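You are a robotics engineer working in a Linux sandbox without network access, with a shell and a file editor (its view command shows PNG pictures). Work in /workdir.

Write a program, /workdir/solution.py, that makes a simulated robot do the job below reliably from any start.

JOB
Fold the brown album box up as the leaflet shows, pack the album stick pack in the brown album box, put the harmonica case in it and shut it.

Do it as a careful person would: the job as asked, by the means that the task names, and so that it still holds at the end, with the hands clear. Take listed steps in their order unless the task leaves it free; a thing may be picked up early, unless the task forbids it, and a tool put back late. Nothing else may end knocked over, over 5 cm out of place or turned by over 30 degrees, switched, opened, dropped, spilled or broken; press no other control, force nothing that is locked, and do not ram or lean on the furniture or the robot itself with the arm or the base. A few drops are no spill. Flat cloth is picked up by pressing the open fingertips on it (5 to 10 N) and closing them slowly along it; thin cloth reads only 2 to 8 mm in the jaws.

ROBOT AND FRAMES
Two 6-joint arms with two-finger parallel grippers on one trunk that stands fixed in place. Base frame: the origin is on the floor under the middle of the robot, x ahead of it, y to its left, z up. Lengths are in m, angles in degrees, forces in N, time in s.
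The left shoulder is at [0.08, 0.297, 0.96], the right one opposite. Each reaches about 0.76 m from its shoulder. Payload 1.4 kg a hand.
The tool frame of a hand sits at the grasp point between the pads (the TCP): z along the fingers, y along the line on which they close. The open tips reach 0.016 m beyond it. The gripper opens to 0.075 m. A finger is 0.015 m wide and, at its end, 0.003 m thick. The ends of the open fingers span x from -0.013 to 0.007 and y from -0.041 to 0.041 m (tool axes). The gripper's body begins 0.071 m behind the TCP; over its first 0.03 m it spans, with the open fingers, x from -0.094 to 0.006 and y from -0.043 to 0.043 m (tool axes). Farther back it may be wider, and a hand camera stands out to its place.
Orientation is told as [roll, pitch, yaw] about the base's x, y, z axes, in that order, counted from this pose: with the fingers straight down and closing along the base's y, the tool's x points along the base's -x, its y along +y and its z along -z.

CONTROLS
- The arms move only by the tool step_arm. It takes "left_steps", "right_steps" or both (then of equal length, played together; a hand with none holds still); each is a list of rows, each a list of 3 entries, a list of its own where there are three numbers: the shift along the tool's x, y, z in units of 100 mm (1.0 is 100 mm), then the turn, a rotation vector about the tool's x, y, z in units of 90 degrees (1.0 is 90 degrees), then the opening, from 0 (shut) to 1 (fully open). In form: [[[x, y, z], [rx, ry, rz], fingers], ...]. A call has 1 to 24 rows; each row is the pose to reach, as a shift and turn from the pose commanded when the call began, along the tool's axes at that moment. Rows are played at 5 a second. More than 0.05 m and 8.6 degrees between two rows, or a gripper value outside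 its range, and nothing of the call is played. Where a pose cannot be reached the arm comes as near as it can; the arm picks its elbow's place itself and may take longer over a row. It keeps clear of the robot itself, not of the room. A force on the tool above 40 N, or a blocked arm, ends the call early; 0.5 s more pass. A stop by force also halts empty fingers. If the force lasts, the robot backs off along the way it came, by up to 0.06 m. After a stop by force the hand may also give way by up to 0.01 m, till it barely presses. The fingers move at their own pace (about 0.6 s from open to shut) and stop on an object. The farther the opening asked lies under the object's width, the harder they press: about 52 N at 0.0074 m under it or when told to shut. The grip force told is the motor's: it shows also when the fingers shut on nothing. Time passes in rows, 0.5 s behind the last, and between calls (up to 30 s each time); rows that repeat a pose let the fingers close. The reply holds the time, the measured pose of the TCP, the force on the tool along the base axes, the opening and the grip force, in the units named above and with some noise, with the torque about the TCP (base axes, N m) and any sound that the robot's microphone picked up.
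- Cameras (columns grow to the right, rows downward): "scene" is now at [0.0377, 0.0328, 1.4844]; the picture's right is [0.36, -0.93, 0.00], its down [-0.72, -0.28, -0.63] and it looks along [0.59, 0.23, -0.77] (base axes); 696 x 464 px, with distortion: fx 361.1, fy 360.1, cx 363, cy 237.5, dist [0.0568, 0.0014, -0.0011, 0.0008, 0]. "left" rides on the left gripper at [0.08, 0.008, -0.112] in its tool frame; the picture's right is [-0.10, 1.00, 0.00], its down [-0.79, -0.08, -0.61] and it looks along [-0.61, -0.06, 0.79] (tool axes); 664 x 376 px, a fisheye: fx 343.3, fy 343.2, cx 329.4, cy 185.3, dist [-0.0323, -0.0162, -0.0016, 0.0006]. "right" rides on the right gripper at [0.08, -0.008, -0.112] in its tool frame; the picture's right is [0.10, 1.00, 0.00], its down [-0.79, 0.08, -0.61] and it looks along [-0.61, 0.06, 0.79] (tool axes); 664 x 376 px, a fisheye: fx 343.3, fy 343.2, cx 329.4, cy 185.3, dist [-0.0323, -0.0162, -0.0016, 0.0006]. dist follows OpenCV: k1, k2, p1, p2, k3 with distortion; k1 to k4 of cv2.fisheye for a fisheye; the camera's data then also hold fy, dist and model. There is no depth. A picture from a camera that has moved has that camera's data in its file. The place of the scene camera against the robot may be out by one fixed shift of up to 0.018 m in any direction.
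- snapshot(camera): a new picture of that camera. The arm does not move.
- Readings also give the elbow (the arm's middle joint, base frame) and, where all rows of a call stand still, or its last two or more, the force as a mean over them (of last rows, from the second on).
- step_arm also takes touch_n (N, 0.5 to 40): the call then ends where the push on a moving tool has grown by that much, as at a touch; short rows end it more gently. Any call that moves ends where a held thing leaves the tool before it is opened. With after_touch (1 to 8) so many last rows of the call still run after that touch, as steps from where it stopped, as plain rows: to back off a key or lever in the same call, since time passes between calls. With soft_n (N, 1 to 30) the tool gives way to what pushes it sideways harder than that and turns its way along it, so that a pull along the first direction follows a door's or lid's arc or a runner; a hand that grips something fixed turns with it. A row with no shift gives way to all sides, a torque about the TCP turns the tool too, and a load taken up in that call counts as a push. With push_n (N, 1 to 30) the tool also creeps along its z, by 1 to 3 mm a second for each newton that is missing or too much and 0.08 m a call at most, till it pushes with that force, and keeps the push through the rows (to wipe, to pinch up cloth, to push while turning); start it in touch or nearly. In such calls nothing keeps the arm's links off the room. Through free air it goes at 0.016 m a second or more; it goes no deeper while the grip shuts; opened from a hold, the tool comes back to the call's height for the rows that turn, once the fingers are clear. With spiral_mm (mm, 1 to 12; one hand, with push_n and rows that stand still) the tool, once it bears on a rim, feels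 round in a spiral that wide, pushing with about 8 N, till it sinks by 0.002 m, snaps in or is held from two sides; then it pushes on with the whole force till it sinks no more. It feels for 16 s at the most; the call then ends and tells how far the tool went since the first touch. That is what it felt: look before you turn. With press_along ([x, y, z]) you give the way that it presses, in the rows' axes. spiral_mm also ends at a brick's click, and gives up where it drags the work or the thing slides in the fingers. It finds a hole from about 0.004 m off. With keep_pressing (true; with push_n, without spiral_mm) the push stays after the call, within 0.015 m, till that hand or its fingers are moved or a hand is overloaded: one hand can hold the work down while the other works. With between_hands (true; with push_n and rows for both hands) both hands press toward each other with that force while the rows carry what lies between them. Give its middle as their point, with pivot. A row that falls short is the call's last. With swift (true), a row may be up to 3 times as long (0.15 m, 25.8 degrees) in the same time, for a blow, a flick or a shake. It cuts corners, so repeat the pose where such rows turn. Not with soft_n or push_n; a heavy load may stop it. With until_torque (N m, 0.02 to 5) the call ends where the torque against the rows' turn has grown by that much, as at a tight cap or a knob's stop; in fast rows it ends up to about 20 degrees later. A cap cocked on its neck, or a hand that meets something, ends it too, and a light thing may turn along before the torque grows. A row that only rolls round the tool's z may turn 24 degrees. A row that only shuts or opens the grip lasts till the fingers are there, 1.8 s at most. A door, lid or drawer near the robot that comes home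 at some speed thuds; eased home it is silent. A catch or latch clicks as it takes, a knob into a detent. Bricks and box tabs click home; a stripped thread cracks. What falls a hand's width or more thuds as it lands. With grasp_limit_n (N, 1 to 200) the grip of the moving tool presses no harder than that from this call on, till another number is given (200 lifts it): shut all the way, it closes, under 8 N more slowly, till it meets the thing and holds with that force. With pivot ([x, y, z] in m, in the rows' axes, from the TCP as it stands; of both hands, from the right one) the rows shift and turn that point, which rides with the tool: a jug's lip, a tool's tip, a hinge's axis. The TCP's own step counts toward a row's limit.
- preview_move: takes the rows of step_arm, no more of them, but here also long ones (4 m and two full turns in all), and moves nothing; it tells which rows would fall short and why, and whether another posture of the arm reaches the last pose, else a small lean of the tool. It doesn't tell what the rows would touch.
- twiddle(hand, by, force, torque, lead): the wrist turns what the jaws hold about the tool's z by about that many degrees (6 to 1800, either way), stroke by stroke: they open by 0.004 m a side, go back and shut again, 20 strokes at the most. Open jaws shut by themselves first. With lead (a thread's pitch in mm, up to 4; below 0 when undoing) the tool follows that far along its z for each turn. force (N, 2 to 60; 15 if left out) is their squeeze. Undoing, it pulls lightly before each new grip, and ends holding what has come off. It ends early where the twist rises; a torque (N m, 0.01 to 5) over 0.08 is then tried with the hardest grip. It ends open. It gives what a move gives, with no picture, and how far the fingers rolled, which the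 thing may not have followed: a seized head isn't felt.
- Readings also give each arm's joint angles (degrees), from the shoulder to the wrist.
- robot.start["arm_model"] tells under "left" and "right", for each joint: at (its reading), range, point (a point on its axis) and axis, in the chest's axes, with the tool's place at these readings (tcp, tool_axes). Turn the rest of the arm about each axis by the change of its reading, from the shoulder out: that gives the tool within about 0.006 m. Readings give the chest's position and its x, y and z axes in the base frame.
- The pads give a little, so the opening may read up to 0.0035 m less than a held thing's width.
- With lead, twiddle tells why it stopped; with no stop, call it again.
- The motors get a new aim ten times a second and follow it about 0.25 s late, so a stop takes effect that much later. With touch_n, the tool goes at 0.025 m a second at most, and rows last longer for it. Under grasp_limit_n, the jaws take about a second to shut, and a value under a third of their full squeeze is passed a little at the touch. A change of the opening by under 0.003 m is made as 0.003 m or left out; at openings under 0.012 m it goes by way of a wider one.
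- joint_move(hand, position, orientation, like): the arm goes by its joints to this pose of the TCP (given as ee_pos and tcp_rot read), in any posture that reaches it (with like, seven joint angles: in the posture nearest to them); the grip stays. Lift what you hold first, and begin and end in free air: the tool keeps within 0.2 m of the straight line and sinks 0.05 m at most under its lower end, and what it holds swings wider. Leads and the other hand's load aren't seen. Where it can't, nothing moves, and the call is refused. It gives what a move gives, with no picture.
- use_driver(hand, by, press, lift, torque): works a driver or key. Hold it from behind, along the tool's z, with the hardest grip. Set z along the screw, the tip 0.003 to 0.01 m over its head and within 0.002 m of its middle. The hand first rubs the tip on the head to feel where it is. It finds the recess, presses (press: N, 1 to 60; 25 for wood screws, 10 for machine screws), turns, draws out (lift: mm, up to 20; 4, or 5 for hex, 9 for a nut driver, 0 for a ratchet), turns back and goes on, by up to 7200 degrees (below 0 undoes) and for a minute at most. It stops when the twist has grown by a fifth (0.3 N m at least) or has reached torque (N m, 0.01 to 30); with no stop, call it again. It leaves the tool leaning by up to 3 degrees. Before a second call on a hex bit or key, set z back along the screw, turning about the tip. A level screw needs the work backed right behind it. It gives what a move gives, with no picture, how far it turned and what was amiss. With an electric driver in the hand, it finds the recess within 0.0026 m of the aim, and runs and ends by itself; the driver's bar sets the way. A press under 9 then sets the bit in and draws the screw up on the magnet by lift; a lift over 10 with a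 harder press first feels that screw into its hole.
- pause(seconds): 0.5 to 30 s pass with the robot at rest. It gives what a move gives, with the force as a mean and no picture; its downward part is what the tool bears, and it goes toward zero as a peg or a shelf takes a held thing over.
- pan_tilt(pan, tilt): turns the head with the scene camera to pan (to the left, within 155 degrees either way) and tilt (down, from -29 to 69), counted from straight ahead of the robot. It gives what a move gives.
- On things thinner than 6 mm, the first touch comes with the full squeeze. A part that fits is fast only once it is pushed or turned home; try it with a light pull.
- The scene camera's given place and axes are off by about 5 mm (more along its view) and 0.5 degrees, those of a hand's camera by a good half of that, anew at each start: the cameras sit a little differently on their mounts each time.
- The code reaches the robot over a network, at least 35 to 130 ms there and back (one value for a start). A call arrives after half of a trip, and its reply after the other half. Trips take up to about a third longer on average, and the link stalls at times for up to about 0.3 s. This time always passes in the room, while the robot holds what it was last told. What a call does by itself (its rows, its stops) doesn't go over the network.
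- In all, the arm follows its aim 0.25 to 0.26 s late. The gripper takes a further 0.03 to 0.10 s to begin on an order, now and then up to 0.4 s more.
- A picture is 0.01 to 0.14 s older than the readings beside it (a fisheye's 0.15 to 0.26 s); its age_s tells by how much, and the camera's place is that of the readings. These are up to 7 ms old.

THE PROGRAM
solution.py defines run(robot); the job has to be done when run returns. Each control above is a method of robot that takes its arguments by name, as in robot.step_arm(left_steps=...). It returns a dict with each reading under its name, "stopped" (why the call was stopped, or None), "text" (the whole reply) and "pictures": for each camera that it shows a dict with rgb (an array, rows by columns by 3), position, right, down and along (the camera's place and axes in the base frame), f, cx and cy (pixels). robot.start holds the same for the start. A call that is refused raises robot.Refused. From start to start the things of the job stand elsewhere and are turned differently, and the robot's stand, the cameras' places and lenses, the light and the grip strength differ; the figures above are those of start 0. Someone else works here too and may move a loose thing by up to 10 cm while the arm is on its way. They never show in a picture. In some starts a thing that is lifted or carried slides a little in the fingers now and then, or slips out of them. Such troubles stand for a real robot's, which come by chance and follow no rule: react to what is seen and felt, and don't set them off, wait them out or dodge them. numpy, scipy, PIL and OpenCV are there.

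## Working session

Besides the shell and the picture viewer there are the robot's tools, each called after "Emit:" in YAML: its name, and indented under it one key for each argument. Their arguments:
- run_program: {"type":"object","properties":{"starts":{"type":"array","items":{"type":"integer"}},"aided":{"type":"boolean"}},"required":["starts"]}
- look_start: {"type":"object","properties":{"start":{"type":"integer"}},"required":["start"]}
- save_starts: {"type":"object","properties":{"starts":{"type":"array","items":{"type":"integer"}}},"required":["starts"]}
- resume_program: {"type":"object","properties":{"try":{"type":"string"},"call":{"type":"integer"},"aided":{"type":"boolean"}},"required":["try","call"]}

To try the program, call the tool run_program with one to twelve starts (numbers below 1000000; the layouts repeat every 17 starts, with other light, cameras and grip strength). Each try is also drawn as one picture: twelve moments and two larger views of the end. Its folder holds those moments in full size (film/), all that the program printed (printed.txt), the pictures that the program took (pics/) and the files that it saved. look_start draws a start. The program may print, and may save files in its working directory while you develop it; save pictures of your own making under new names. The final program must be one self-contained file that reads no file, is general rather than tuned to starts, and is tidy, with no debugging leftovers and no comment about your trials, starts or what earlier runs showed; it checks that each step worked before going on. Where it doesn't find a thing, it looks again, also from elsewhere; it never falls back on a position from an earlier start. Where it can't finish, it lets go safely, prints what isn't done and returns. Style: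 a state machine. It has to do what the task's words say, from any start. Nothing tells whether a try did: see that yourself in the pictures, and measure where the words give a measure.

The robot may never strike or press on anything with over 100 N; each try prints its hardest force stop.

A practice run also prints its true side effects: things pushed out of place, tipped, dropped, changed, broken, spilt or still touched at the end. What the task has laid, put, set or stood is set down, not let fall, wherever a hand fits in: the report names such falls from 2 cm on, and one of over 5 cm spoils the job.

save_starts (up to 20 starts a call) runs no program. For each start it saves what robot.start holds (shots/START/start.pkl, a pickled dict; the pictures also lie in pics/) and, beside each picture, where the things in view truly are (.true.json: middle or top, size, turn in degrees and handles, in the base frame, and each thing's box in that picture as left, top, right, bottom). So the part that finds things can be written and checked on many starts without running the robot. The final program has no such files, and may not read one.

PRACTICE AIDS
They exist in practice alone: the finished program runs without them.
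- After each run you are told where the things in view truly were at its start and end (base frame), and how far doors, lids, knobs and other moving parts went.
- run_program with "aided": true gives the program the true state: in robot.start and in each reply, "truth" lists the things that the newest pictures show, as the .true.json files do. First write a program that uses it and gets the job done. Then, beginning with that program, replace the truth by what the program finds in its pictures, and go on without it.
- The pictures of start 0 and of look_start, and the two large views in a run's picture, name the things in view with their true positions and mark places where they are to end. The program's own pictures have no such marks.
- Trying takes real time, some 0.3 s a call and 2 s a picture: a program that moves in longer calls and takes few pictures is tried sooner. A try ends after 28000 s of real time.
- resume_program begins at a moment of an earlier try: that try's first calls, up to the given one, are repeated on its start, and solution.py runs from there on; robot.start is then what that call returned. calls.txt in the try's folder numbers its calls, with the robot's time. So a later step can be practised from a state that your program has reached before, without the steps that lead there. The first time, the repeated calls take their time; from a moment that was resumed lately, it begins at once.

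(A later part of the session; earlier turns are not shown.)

```bash
cd /workdir/dev; rm -f /tmp/m.png; cat > t.py <<'E'
from vis import *
import pickle
ims=[]
for s,h in ((0,'left'),(1,'left'),(7,'left'),(9,'left'),(10,'left'),(14,'left'),(2,'right'),(15,'left')):
    st=pickle.load(open(f'/workdir/shots/{s}/start.pkl','rb')); cam=st['pictures'][h]; p=np.array(st[h+'_ee_pos']); R=rpy2R(st[h+'_tcp_rot'])
    print(s,h,((np.array(cam['position'])-p)@R*1000).round(1),(np.array(cam['along'])@R).round(3),round(cam['f']),st[h+'_gripper_width'])
    for sg in (1,-1):
        pts=np.array([(x,sg*y,0.016) for x,y in((.003,.0375),(.003,.0405),(-.009,.0405),(-.009,.0375))]); uv=project(cam,pts@R.T+p); c=np.round(uv.mean(0)).astype(int)
        im=cv2.resize(cam['rgb'][c[1]-18:c[1]+42,c[0]-25:c[0]+25,::-1],None,fx=6,fy=6,interpolation=cv2.INTER_CUBIC)
        cv2.polylines(im,[np.round((uv-c+[25.5,18.5])*6).astype(np.int32)],True,(0,0,255),1); ims.append(cv2.rotate(im,cv2.ROTATE_180))
cv2.imwrite('/tmp/m.png',cv2.resize(np.vstack([np.hstack(ims[i:i+8]) for i in (0,8)]),None,fx=.66,fy=.66,interpolation=cv2.INTER_AREA))
E
python3 t.py
```

```text
0 left [  80.     7.6 -112.4] [-0.609 -0.061  0.791] 343 0.075
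1 left [  80.1    7.9 -112.5] [-0.608 -0.061  0.791] 343 0.0751
7 left [  80.2    7.9 -112.9] [-0.609 -0.06   0.791] 343 0.075
9 left [  80.     7.7 -112.5] [-0.609 -0.06   0.791] 343 0.075
10 left [  80.     7.8 -112.5] [-0.609 -0.058  0.791] 343 0.075
14 left [  80.     8.  -112.7] [-0.608 -0.058  0.791] 343 0.075
2 right [  80.6   -7.2 -111.2] [-0.609  0.059  0.791] 343 0.0749
15 left [  79.7    8.  -112. ] [-0.609 -0.06   0.791] 343 0.075
```

View /tmp/m.png

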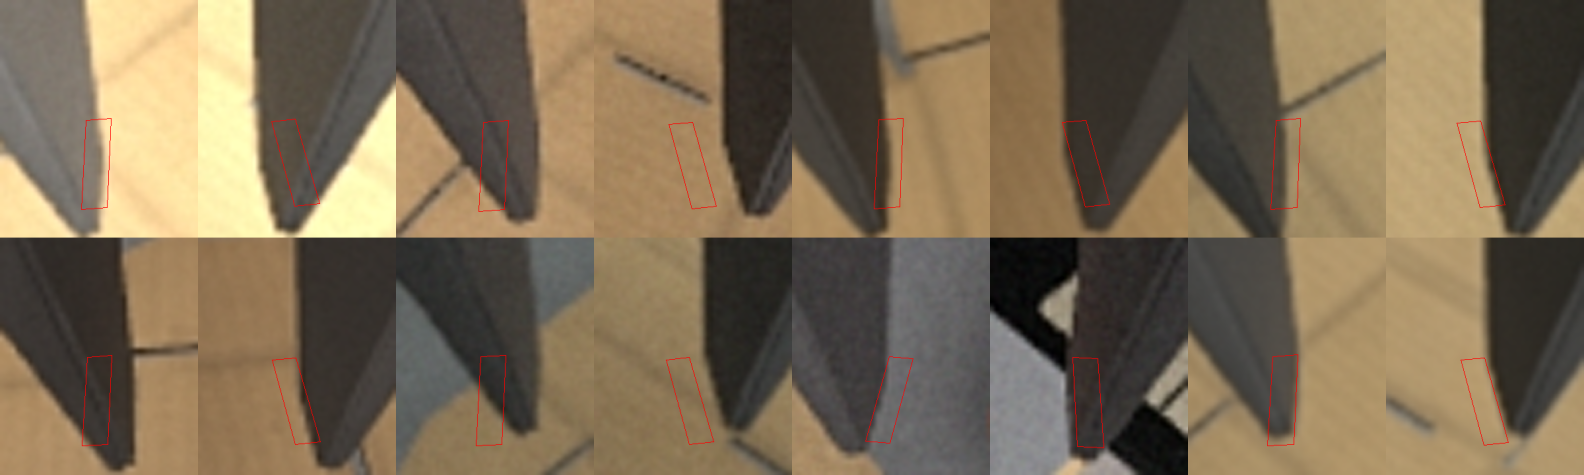

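```bash
cd /workdir/dev; cat > fing.py <<'E'
from vis import *
import pickle,glob
from tools import loadpic
np.set_printoptions(precision=2,suppress=True,linewidth=200)
def fpts(g,sg):
    xf,xb,zt,yi,t,so,sb=g
    C=np.array([(xb-sb*22,yi,zt-22),(xb,yi,zt),(xf,yi,zt),(xf,yi+t,zt),(xf,yi+t+so*22,zt-22)])*[1,sg,1]/1000
    seg=[(0,np.linspace(0,.85,9)),(1,np.linspace(.2,.8,7)),(2,np.array([.4,.5,.6])),(3,np.linspace(.12,1,12))]
    return np.vstack([C[i]+np.outer(k,C[i+1]-C[i]) for i,k in seg]),np.vstack([np.tile(C[i+1]-C[i],(len(k),1)) for i,k in seg])
G0=np.array([5,-10,16,37.5,2.5,0.2,1.1])
def measure(cam,p,R):
    B=brown(cam['rgb']); S=cv2.GaussianBlur(np.clip((B-0.1)/0.05,-1,1),(0,0),1.2); out=[]
    for sg in(1,-1):
        P,T=fpts(G0,sg); uv=project(cam,P@R.T+p); t=project(cam,(P+T*0.01)@R.T+p)-uv; n=t[:,::-1]*[1,-1]; n/=np.linalg.norm(n,axis=1)[:,None]
        n*=np.sign(((uv-uv.mean(0))*n).sum())
        D=np.stack(np.meshgrid(np.arange(-18,19.),np.arange(-18,19.)),-1).reshape(-1,1,2)
        sc=(samp(S,uv+D+n*3)-samp(S,uv+D-n*3)).mean(1); d0=D[sc.argmax()]
        if sc.max()<1.6: return None
        d,ok=find_edges(B,np.zeros(B.shape,bool),uv+d0,-n,3); out.append((sg,uv+d0-n*d[:,None],n,ok))
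    return out
if __name__=='__main__':
    obs=[]
    for s in range(17):
        st=pickle.load(open(f'/workdir/shots/{s}/start.pkl','rb')); cam=st['pictures']['left']; p=np.array(st['left_ee_pos']); R=rpy2R(st['left_tcp_rot'])
        m=measure(cam,p,R)
        if m: obs.append((s,'left',cam,p,R,m))
    for (s,h),L in pickle.load(open('/tmp/cal.pkl','rb')).items():
        k=0
        for d in L:
            cam=loadpic(d['cam']['file']); m=measure(cam,d['p'],d['R'])
            if m and k<2: obs.append((s,h,cam,d['p'],d['R'],m)); k+=1
    from scipy.optimize import least_squares
    def res(z):
        g=z[:7]; r=[(g-G0)/[1,2,.01,.3,1,.2,.5]]
        for i,(s,h,cam,p,R,m) in enumerate(obs):
            x=z[7+6*i:13+6*i]; c=moved(cam,np.r_[camR(cam).T@x[:3]/1000,camR(cam).T@np.radians(x[3:])],np.array(cam['position'])); r.append(x/[2,2,5,.3,.3,.3])
            for sg,tg,n,ok in m: r.append((((project(c,fpts(g,sg)[0]@R.T+p)-tg)*n).sum(1)*ok)/0.4)
        return np.concatenate(r)
    o=least_squares(res,np.r_[G0,np.zeros(6*len(obs))],loss='soft_l1'); print(o.x[:7],np.sqrt(np.mean(o.fun**2)))
    for i,ob in enumerate(obs): print(ob[:2],o.x[7+6*i:13+6*i])
    r=o.fun[7:].reshape(len(obs),-1)[:,6:]; print(np.median(r,0)*0.4)
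E
python3 fing.py
```

```text
[  5.  -10.   16.   37.5   2.5   0.2   1.1] 0.0Traceback (most recent call last):
  File "/workdir/dev/fing.py", line 41, in <module>
    r=o.fun[7:].reshape(len(obs),-1)[:,6:]; print(np.median(r,0)*0.4)
      ~~~~~~~~~~~~~~~~~^^^^^^^^^^^^^
ValueError: cannot reshape array of size 0 into shape (0,newaxis)
```

```bash
cd /workdir/dev; sed -i 's/if sc.max()<1.6: return None/DBG.append(round(float(sc.max()),2))\n        if sc.max()<1.2: return None/; s/^G0=/DBG=[]\nG0=/; s/^    from scipy.optimize/    print(DBG[:40])\n    from scipy.optimize/' fing.py; python3 fing.py
```

```text
[1.2, 1.39, 1.34, 0.19, 0.74, 0.72, 0.22, 0.08, 1.1, 0.47, 1.28, 1.35, 1.15, 0.26, 0.31, 1.35, 1.29, 0.8, 1.34, 0.94, 0.02, 1.19, 1.02, 1.47, 1.05, 1.32, 0.97, 1.51, 1.12, 1.28, 0.87, 0.95, 0.71, 0.52, 1.19, 0.32, 0.27, 1.17, 1.3, 0.27]
[ 4.75 -5.91 16.   37.95  2.09  0.18  0.73] 0.5794431757685076
(1, 'left') [ 4.48 -1.66  5.2   0.04  0.16 -0.  ]
(9, 'left') [0.2  0.21 9.24 0.06 0.21 0.29]
(13, 'left') [-2.29 -0.17  9.09 -0.16  0.18  0.39]
(10, 'right') [ 0.54 -1.93  3.46 -0.06  0.11  0.28]
(16, 'left') [-0.1  -1.4   1.45 -0.01 -0.1   0.37]
(16, 'left') [-0.69 -0.62  1.52 -0.03 -0.07  0.12]
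(16, 'right') [-1.63 -0.46 -1.96  0.15  0.13 -0.06]
(4, 'right') [-5.67  1.84  3.09  0.16  0.12 -0.01]
(4, 'right') [-5.99  1.67  3.75  0.07  0.27  0.25]
[ 0.    0.    0.    0.    0.    0.    0.    0.    0.    0.    0.    0.    0.    0.    0.    0.   -0.04 -0.06  0.04  0.08  0.03 -0.04  0.01 -0.01 -0.09 -0.08 -0.1   0.02 -0.01 -0.07  0.02  0.    0.
  0.    0.    0.    0.    0.    0.    0.    0.44  0.   -0.12 -0.05  0.    0.    0.01  0.01  0.    0.06 -0.02 -0.07  0.05  0.   -0.09  0.03  0.12  0.14  0.07  0.07  0.05 -0.05]
```

```bash
cd /workdir/dev; python3 - <<'E'
s=open('fing.py').read()
s=s.replace("B=brown(cam['rgb']); S=cv2.GaussianBlur(np.clip((B-0.1)/0.05,-1,1),(0,0),1.2); out=[]","B=cv2.GaussianBlur(cam['rgb'][...,0].astype(np.float32),(0,0),0.7)/200; S=np.log(B+0.05); out=[]")
s=s.replace("sc=(samp(S,uv+D+n*3)-samp(S,uv+D-n*3)).mean(1)","sc=np.minimum(samp(S,uv+D+n*2)-samp(S,uv+D-n*2),0.6).mean(1)").replace("sc.max()<1.2","sc.max()<0.4")
s=s.replace("G0=np.array([5,-10,16,37.5,2.5,0.2,1.1])","G0=np.array([4.75,-6,16,37.9,2.1,0.18,0.73])").replace("[1,2,.01,.3,1,.2,.5]","[2,3,.01,1,1,.2,.5]").replace("k<2","k<1")
open('fing.py','w').write(s)
E
python3 fing.py
```

```text
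[0.57, 0.6, 0.58, 0.6, 0.39, 0.6, 0.6, 0.44, 0.6, 0.47, 0.6, 0.37, 0.59, 0.6, 0.48, 0.6, 0.57, 0.6, 0.6, 0.58, 0.37, 0.38, 0.52, 0.6, 0.55, 0.59, 0.57, 0.56, 0.39, 0.6, 0.6, 0.53, 0.6, 0.6, 0.6, 0.59, 0.6, 0.55, 0.6, 0.57]
[ 5.38 -5.96 16.   37.78  2.89  0.18  0.81] 0.6616595311343224
(0, 'left') [-2.26  1.22 -5.08 -0.15  0.14  0.06]
(1, 'left') [ 3.72 -0.99  2.55  0.11  0.36 -0.06]
(3, 'left') [ 1.59 -2.01 -1.98  0.19 -0.03  0.35]
(4, 'left') [-1.15  2.72  2.07 -0.02  0.02  0.32]
(5, 'left') [ 0.65 -0.08  1.92  0.02  0.02 -0.24]
(7, 'left') [-0.83  0.59  0.5  -0.09 -0.06 -0.02]
(8, 'left') [ 1.43 -2.25 -1.4   0.05 -0.12 -0.07]
(9, 'left') [-0.15  0.59  6.76 -0.06  0.27  0.09]
(10, 'left') [ 2.63  1.16 -2.61  0.06  0.04 -0.33]
(13, 'left') [-1.95  0.38  6.8  -0.15 -0.02  0.08]
(14, 'left') [ 3.79 -2.66 -1.95  0.28  0.09 -0.03]
(15, 'left') [ 1.19 -2.67  2.81  0.27  0.04 -0.21]
(10, 'left') [ 2.6   1.24 -2.56 -0.04  0.06 -0.23]
(10, 'right') [ 0.56 -0.71  1.68  0.11  0.18  0.04]
(16, 'left') [-0.16 -0.69 -0.68 -0.06 -0.09  0.11]
(16, 'right') [-1.11 -1.75 -3.86 -0.33  0.14 -0.11]
(4, 'left') [-0.76  3.33  1.75  0.03 -0.    0.27]
(4, 'right') [-4.7   1.31  1.5  -0.12 -0.03  0.03]
[ 0.3   0.06 -0.06 -0.19 -0.13 -0.09 -0.07  0.01  0.07 -0.02 -0.03 -0.04 -0.   -0.01  0.07  0.07  0.06 -0.04 -0.11  0.06  0.03  0.01 -0.04  0.04  0.05 -0.02 -0.    0.01  0.01 -0.01 -0.01  0.27  0.08
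 -0.14 -0.19 -0.12 -0.05  0.05  0.09  0.17  0.02  0.02  0.01 -0.03 -0.04 -0.05 -0.06  0.05 -0.   -0.05  0.11  0.04 -0.02 -0.03 -0.05 -0.04 -0.04 -0.02 -0.01  0.02  0.03  0.03]
```

```bash
cd /workdir/dev; sed -i 's/G0=np.array(\[4.75,-6,16,37.9,2.1,0.18,0.73\])/G0=np.array([5.4,-6,16,37.8,2.9,0.18,0.81])/' fing.py
cat > cal3.py <<'E'
from vis import *
from tools import fk,jac,loadpic
from cal2 import grav,skew
import fing,pickle,sys
from scipy.optimize import least_squares
np.set_printoptions(precision=2,suppress=True,linewidth=220)
out=pickle.load(open('/tmp/cal.pkl','rb')); card=Card(make_panels(),4)
FRI=np.array([0.3,0.85,0.6,0.7,0.25,0.3])
keys=[k for k in out]
for (s,h),L in out.items():
    for d in L:
        d['q']=ik(h,d['p'],d['R'])[0]; d['W']=card.world(card.frames(d['pose'],{}),d['inf']['sel']); d['g']=grav(h,d['q']); d['e']=np.clip((ik(h,*map(np.array,d['rec']['cmd'][h]))[0]-d['q'])/FRI,-1,1)
        d['fm']=fing.measure(loadpic(d['cam']['file']),d['p'],d['R']); d['cl']=(np.array(d['cam']['position'])-d['p'])@d['R']; d['cR']=camR(d['cam'])@d['R']
def res1(h,L,a,sh,pic):
    r=[]
    for d,n in zip(L,pic):
        p,R,_,_=fk(h,d['q']+a[:6]+d['g']*sh[:6]+d['e']*sh[6:12]); Rb=rotv(np.radians(a[9:12])); p=BASE[h]+Rb@(p-BASE[h])+a[6:9]/1000+n[:3]/1000; R=rotv(np.radians(n[3:]))@Rb@R
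        c=dict(d['cam']); c['position']=p+R@(d['cl']+d['cR'].T@a[12:15]/1000); c['right'],c['down'],c['along']=rotv(np.radians(a[15:18])).T@d['cR']@R.T; c['f']*=1+a[18]/100; c['fy']*=1+a[18]/100; c['cx']+=a[19]; c['cy']+=a[20]
        r.append(((project(c,d['W'])-d['inf']['tgt'])*d['inf']['nr']).sum(1)/0.5)
        if d['fm']:
            for sg,tg,nn,ok in d['fm']: r.append((((project(c,fing.fpts(fing.G0,sg)[0]@R.T+p)-tg)*nn).sum(1)*ok)/1.0)
    return r
SD=np.array([3]*6+[15]*3+[2]*3+[2.2,2.2,3.5]+[.3]*3+[1,1,1.])
def fit(h,L,shsd,picsd):
    n=len(L); sd=np.r_[SD,shsd,np.tile(picsd,n)]; z=np.zeros(len(sd)); f=lambda z:np.concatenate(res1(h,L,z[:21],z[21:33],z[33:].reshape(-1,6)))
    ln=[len(np.concatenate(res1(h,[d],z[:21],z[21:33],np.zeros((1,6))))) for d in L]; who=np.repeat(np.arange(n),ln)
    for it in range(6):
        r=f(z); J=np.zeros((len(r),len(z)))
        for i in range(33): e=np.zeros(len(z)); e[i]=1e-3; J[:,i]=(f(z+e)-r)/1e-3
        for j in range(6): e=np.zeros(len(z)); e[33+j::6]=1e-3; J[np.arange(len(r)),33+6*who+j]=(f(z+e)-r)/1e-3
        w=1/(1+r*r) if it>1 else np.ones(len(r)); H=J.T@(J*w[:,None])+np.diag(1/sd**2); z=z-np.linalg.solve(H,J.T@(w*r)+z/sd**2)
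    return z,np.sqrt(np.diag(np.linalg.inv(H))),r
for (s,h),L in out.items():
    z,e,r=fit(h,L,np.array([.01,.2,.3,1,1,2]+[.2]*6),[.3]*3+[.1]*3); pic=z[33:].reshape(-1,6)
    print(s,h,'q',z[:6],'base',z[6:12],'mount',z[12:18],'lens',z[18:21]); print('     g',z[22:27],'bl',z[27:33],'pic',pic.std(0),'med %.2f'%(np.median(abs(r))*.5))
print(e[:33])
E
time python3 cal3.py
```

```text
10 left q [ 0.04  0.27  1.    0.74 -0.2  -0.55] base [ 7.07 -1.27 -0.51  0.25 -1.17  0.02] mount [ 2.71  0.56 -2.37  0.23  0.01 -0.33] lens [-0.39 -0.19 -2.5 ]
     g [ 0.04 -0.01  0.42  1.12  1.44] bl [-0.2  -0.09 -0.03 -0.08 -0.03 -0.06] pic [0.33 0.34 0.31 0.09 0.09 0.07] med 0.15
10 right q [-0.14  0.75 -0.13  1.24 -0.1   0.83] base [ 3.51 -1.66 -1.37 -0.03 -0.77 -0.06] mount [-0.56 -1.8   2.31  0.08  0.52  0.06] lens [-0.42 -0.23 -2.02]
     g [ 0.02 -0.03  0.47  0.33 -0.22] bl [-0.21 -0.07 -0.02 -0.02 -0.06  0.01] pic [0.18 0.18 0.07 0.05 0.04 0.06] med 0.14
16 left q [-0.17  0.04  0.01 -2.88 -1.25  1.07] base [-11.16  -2.97   1.83   0.28  -0.42  -0.07] mount [-0.12 -1.49 -0.49 -0.15 -0.18  0.09] lens [-0.4  -0.28 -1.28]
     g [ 0.03  0.02  0.44  0.92 -0.17] bl [-0.2  -0.02 -0.   -0.03 -0.06 -0.02] pic [0.38 0.32 0.31 0.08 0.09 0.1 ] med 0.18
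16 right q [ 0.22 -0.42  0.73  0.89  1.57 -2.53] base [ 3.93  3.    1.09 -0.44  0.02  0.1 ] mount [-1.15 -1.03 -2.76 -0.18 -0.04 -0.09] lens [-0.76 -0.79 -0.28]
     g [ 0.06 -0.13  0.28 -0.18 -0.28] bl [-0.16 -0.09 -0.02  0.03 -0.11 -0.03] pic [0.19 0.27 0.17 0.03 0.03 0.07] med 0.16
4 left q [ 0.45  0.68  0.06 -4.03  0.72 -5.22] base [-15.83   1.46   0.35   0.2   -1.09   0.2 ] mount [-0.97  3.35  2.15  0.79  0.37  0.26] lens [-0.41  2.04 -3.08]
     g [0.   0.04 0.23 1.   0.64] bl [-0.2   0.   -0.02 -0.08 -0.03 -0.03] pic [0.24 0.2  0.19 0.06 0.08 0.09] med 0.17
4 right q [-0.15  0.44  0.57  0.28 -0.84 -0.41] base [ 5.21 -1.76 -0.82 -0.17 -1.07 -0.07] mount [-5.12  1.22  1.91  0.07  0.17  0.03] lens [-0.23  0.69 -1.57]
     g [ 0.03 -0.02  0.5   0.74  0.94] bl [-0.18 -0.01  0.04  0.01  0.02 -0.04] pic [0.32 0.29 0.18 0.06 0.05 0.07] med 0.18
[1.67 0.71 0.47 0.21 0.09 0.16 1.   1.01 1.48 0.29 0.3  1.66 0.32 0.21 0.17 0.09 0.13 0.06 0.08 0.55 0.47 0.01 0.03 0.08 0.11 0.35 1.9  0.03 0.04 0.05 0.04 0.05 0.04]
real	0m10.814s
user	0m13.380s
sys	0m0.230s
```

```bash
cd /workdir/dev; cat > t.py <<'E'
from vis import *
from cal2 import grav
import pickle
np.set_printoptions(precision=2,suppress=True,linewidth=220)
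out=pickle.load(open('/tmp/cal.pkl','rb'))
for (s,h),L in out.items():
    qc=np.array([ik(h,*map(np.array,d['rec']['cmd'][h]))[0] for d in L]); q=np.array([ik(h,d['p'],d['R'])[0] for d in L]); e=(qc-q)[1:]; dq=qc[1:]-q[:-1]; G=np.array([grav(h,x) for x in q])[1:]
    if h=='left':
      print(s,h)
      for j in range(6):
        k=abs(dq[:,j])>2; A=np.c_[np.sign(dq[k,j]),np.ones(k.sum()),G[k,j],np.sign(dq[k,j])*abs(G[k,j])]; c=np.linalg.lstsq(A[:,:2],e[k,j],rcond=None)[0]; c2=np.linalg.lstsq(A,e[k,j],rcond=None)[0]
        print('  j',j,c,'sd %.2f'%np.std(A[:,:2]@c-e[k,j]),c2,'sd %.2f'%np.std(A@c2-e[k,j]),'g %.1f'%G[:,j].mean())
E
python3 t.py; python3 - <<'E'
import json
r=[json.loads(l) for l in open('/workdir/runs/012_start10/rec.jsonl')][0]
print({k:v for k,v in r.items() if k not in('truth','cmd')})
E
head -c 600 /workdir/runs/012_start10/calls.txt
```

```text
10 left
  j 0 [0.13 0.01] sd 0.11 [0.13 0.01 0.   0.  ] sd 0.11 g 0.0
  j 1 [0.91 0.05] sd 0.21 [ 0.36  0.11 -0.02  0.08] sd 0.14 g 7.5
  j 2 [ 0.65 -0.13] sd 0.24 [ 1.88  0.06 -0.04 -0.25] sd 0.23 g 4.9
  j 3 [0.66 0.13] sd 0.30 [ 0.77  0.22 -0.41 -0.46] sd 0.28 g 0.2
  j 4 [0.48 0.02] sd 0.15 [ 0.33 -0.01  0.07  1.23] sd 0.14 g -0.1
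  j 5 [0.4  0.03] sd 0.12 [ 0.33  0.01  3.14 12.53] sd 0.12 g 0.0
16 left
  j 0 [ 0.16 -0.03] sd 0.13 [ 0.16 -0.03  0.    0.  ] sd 0.13 g 0.0
  j 1 [0.68 0.03] sd 0.17 [ 0.24 -0.27  0.04  0.06] sd 0.10 g 6.9
  j 2 [ 0.6  -0.08] sd 0.17 [ 1.28 -0.48  0.08 -0.14] sd 0.16 g 4.9
  j 3 [0.41 0.1 ] sd 0.21 [0.31 0.11 0.08 0.3 ] sd 0.20 g 0.3
  j 4 [ 0.56 -0.02] sd 0.17 [ 0.58 -0.03 -0.28 -0.36] sd 0.16 g -0.0
  j 5 [ 0.24 -0.03] sd 0.14 [ 0.26 -0.02 -9.18 -5.02] sd 0.12 g 0.0
4 left
  j 0 [ 0.11 -0.  ] sd 0.14 [ 0.11 -0.    0.    0.  ] sd 0.14 g 0.0
  j 1 [ 0.57 -0.01] sd 0.18 [ 0.28  0.03 -0.01  0.05] sd 0.13 g 5.9
  j 2 [ 0.58 -0.06] sd 0.16 [ 0.31 -0.3   0.05  0.06] sd 0.16 g 4.8
  j 3 [0.46 0.09] sd 0.28 [ 0.66  0.03  0.07 -0.8 ] sd 0.23 g 0.0
  j 4 [ 0.51 -0.02] sd 0.12 [ 0.57 -0.01 -0.03 -0.36] sd 0.12 g -0.1
  j 5 [ 0.29 -0.07] sd 0.17 [ 0.31 -0.1   6.66 -4.45] sd 0.16 g 0.0
{'stopped': None, 'time': 4.0, 'left_ee_pos': [0.3716, 0.2428, 0.8864], 'left_tcp_rot': [-1.4, 6.7, -3.3], 'left_contact_force': [0.2, -0.5, -0.4], 'left_mean force': [-1.35, -0.15, 0.09], 'left_wrist_torque': [0.02, 0.03, 0.02], 'left_gripper_width': 0.075, 'left_grip_force': 0.0, 'left_joint angles': [8.6, 28.4, 0.0, 92.0, 66.2, 88.0, 5.3], 'left_elbow': [0.2039, 0.278, 1.1921], 'right_ee_pos': [0.282, -0.4358, 1.0118], 'right_tcp_rot': [-0.4, -0.1, -0.2], 'right_contact_force': [-1.0, 0.5, -1.0], 'right_mean force': [-0.62, 0.4, -0.91], 'right_wrist_torque': [0.0, -0.04, 0.01], 'right_gripper_width': 0.075, 'right_grip_force': 0.1, 'right_joint angles': [-26.9, 6.0, 0.0, 91.0, 82.8, 90.3, -26.7], 'right_elbow': [0.102, -0.3211, 1.223], 'chest position': [-0.0001, -0.0001, 0.96], 'chest axes': [[1.0, 0.0, 0.0], [0.0, 1.0, 0.0], [0.0, 0.0, 1.0]], 'head pan, tilt': [5.1, 60.9], 'n': 4, 'tag': 'left'}
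1 0.8 s joint_move
2 1.6 s joint_move
3 2.9 s joint_move
4 4.0 s pause
5 4.1 s snapshot
6 5.0 s joint_move
7 6.1 s pause
8 6.2 s snapshot
9 7.1 s joint_move
10 8.2 s pause
11 8.3 s snapshot
12 9.2 s joint_move
13 10.3 s pause
14 10.3 s snapshot
15 11.4 s joint_move
16 12.5 s pause
17 12.6 s snapshot
18 13.6 s joint_move
19 14.6 s pause
20 14.7 s snapshot
21 16.0 s joint_move
22 17.1 s pause
23 17.1 s snapshot
24 18.1 s joint_move
25 19.2 s pause
26 19.2 s snapshot
27 20.3 s joint_move
28 21.4 s pause
29 21.5 s snapshot
30 22.7 s joint_move
31 23.8 s pause
32 23.9 s snapshot
33 24.8 s joint_mov
```

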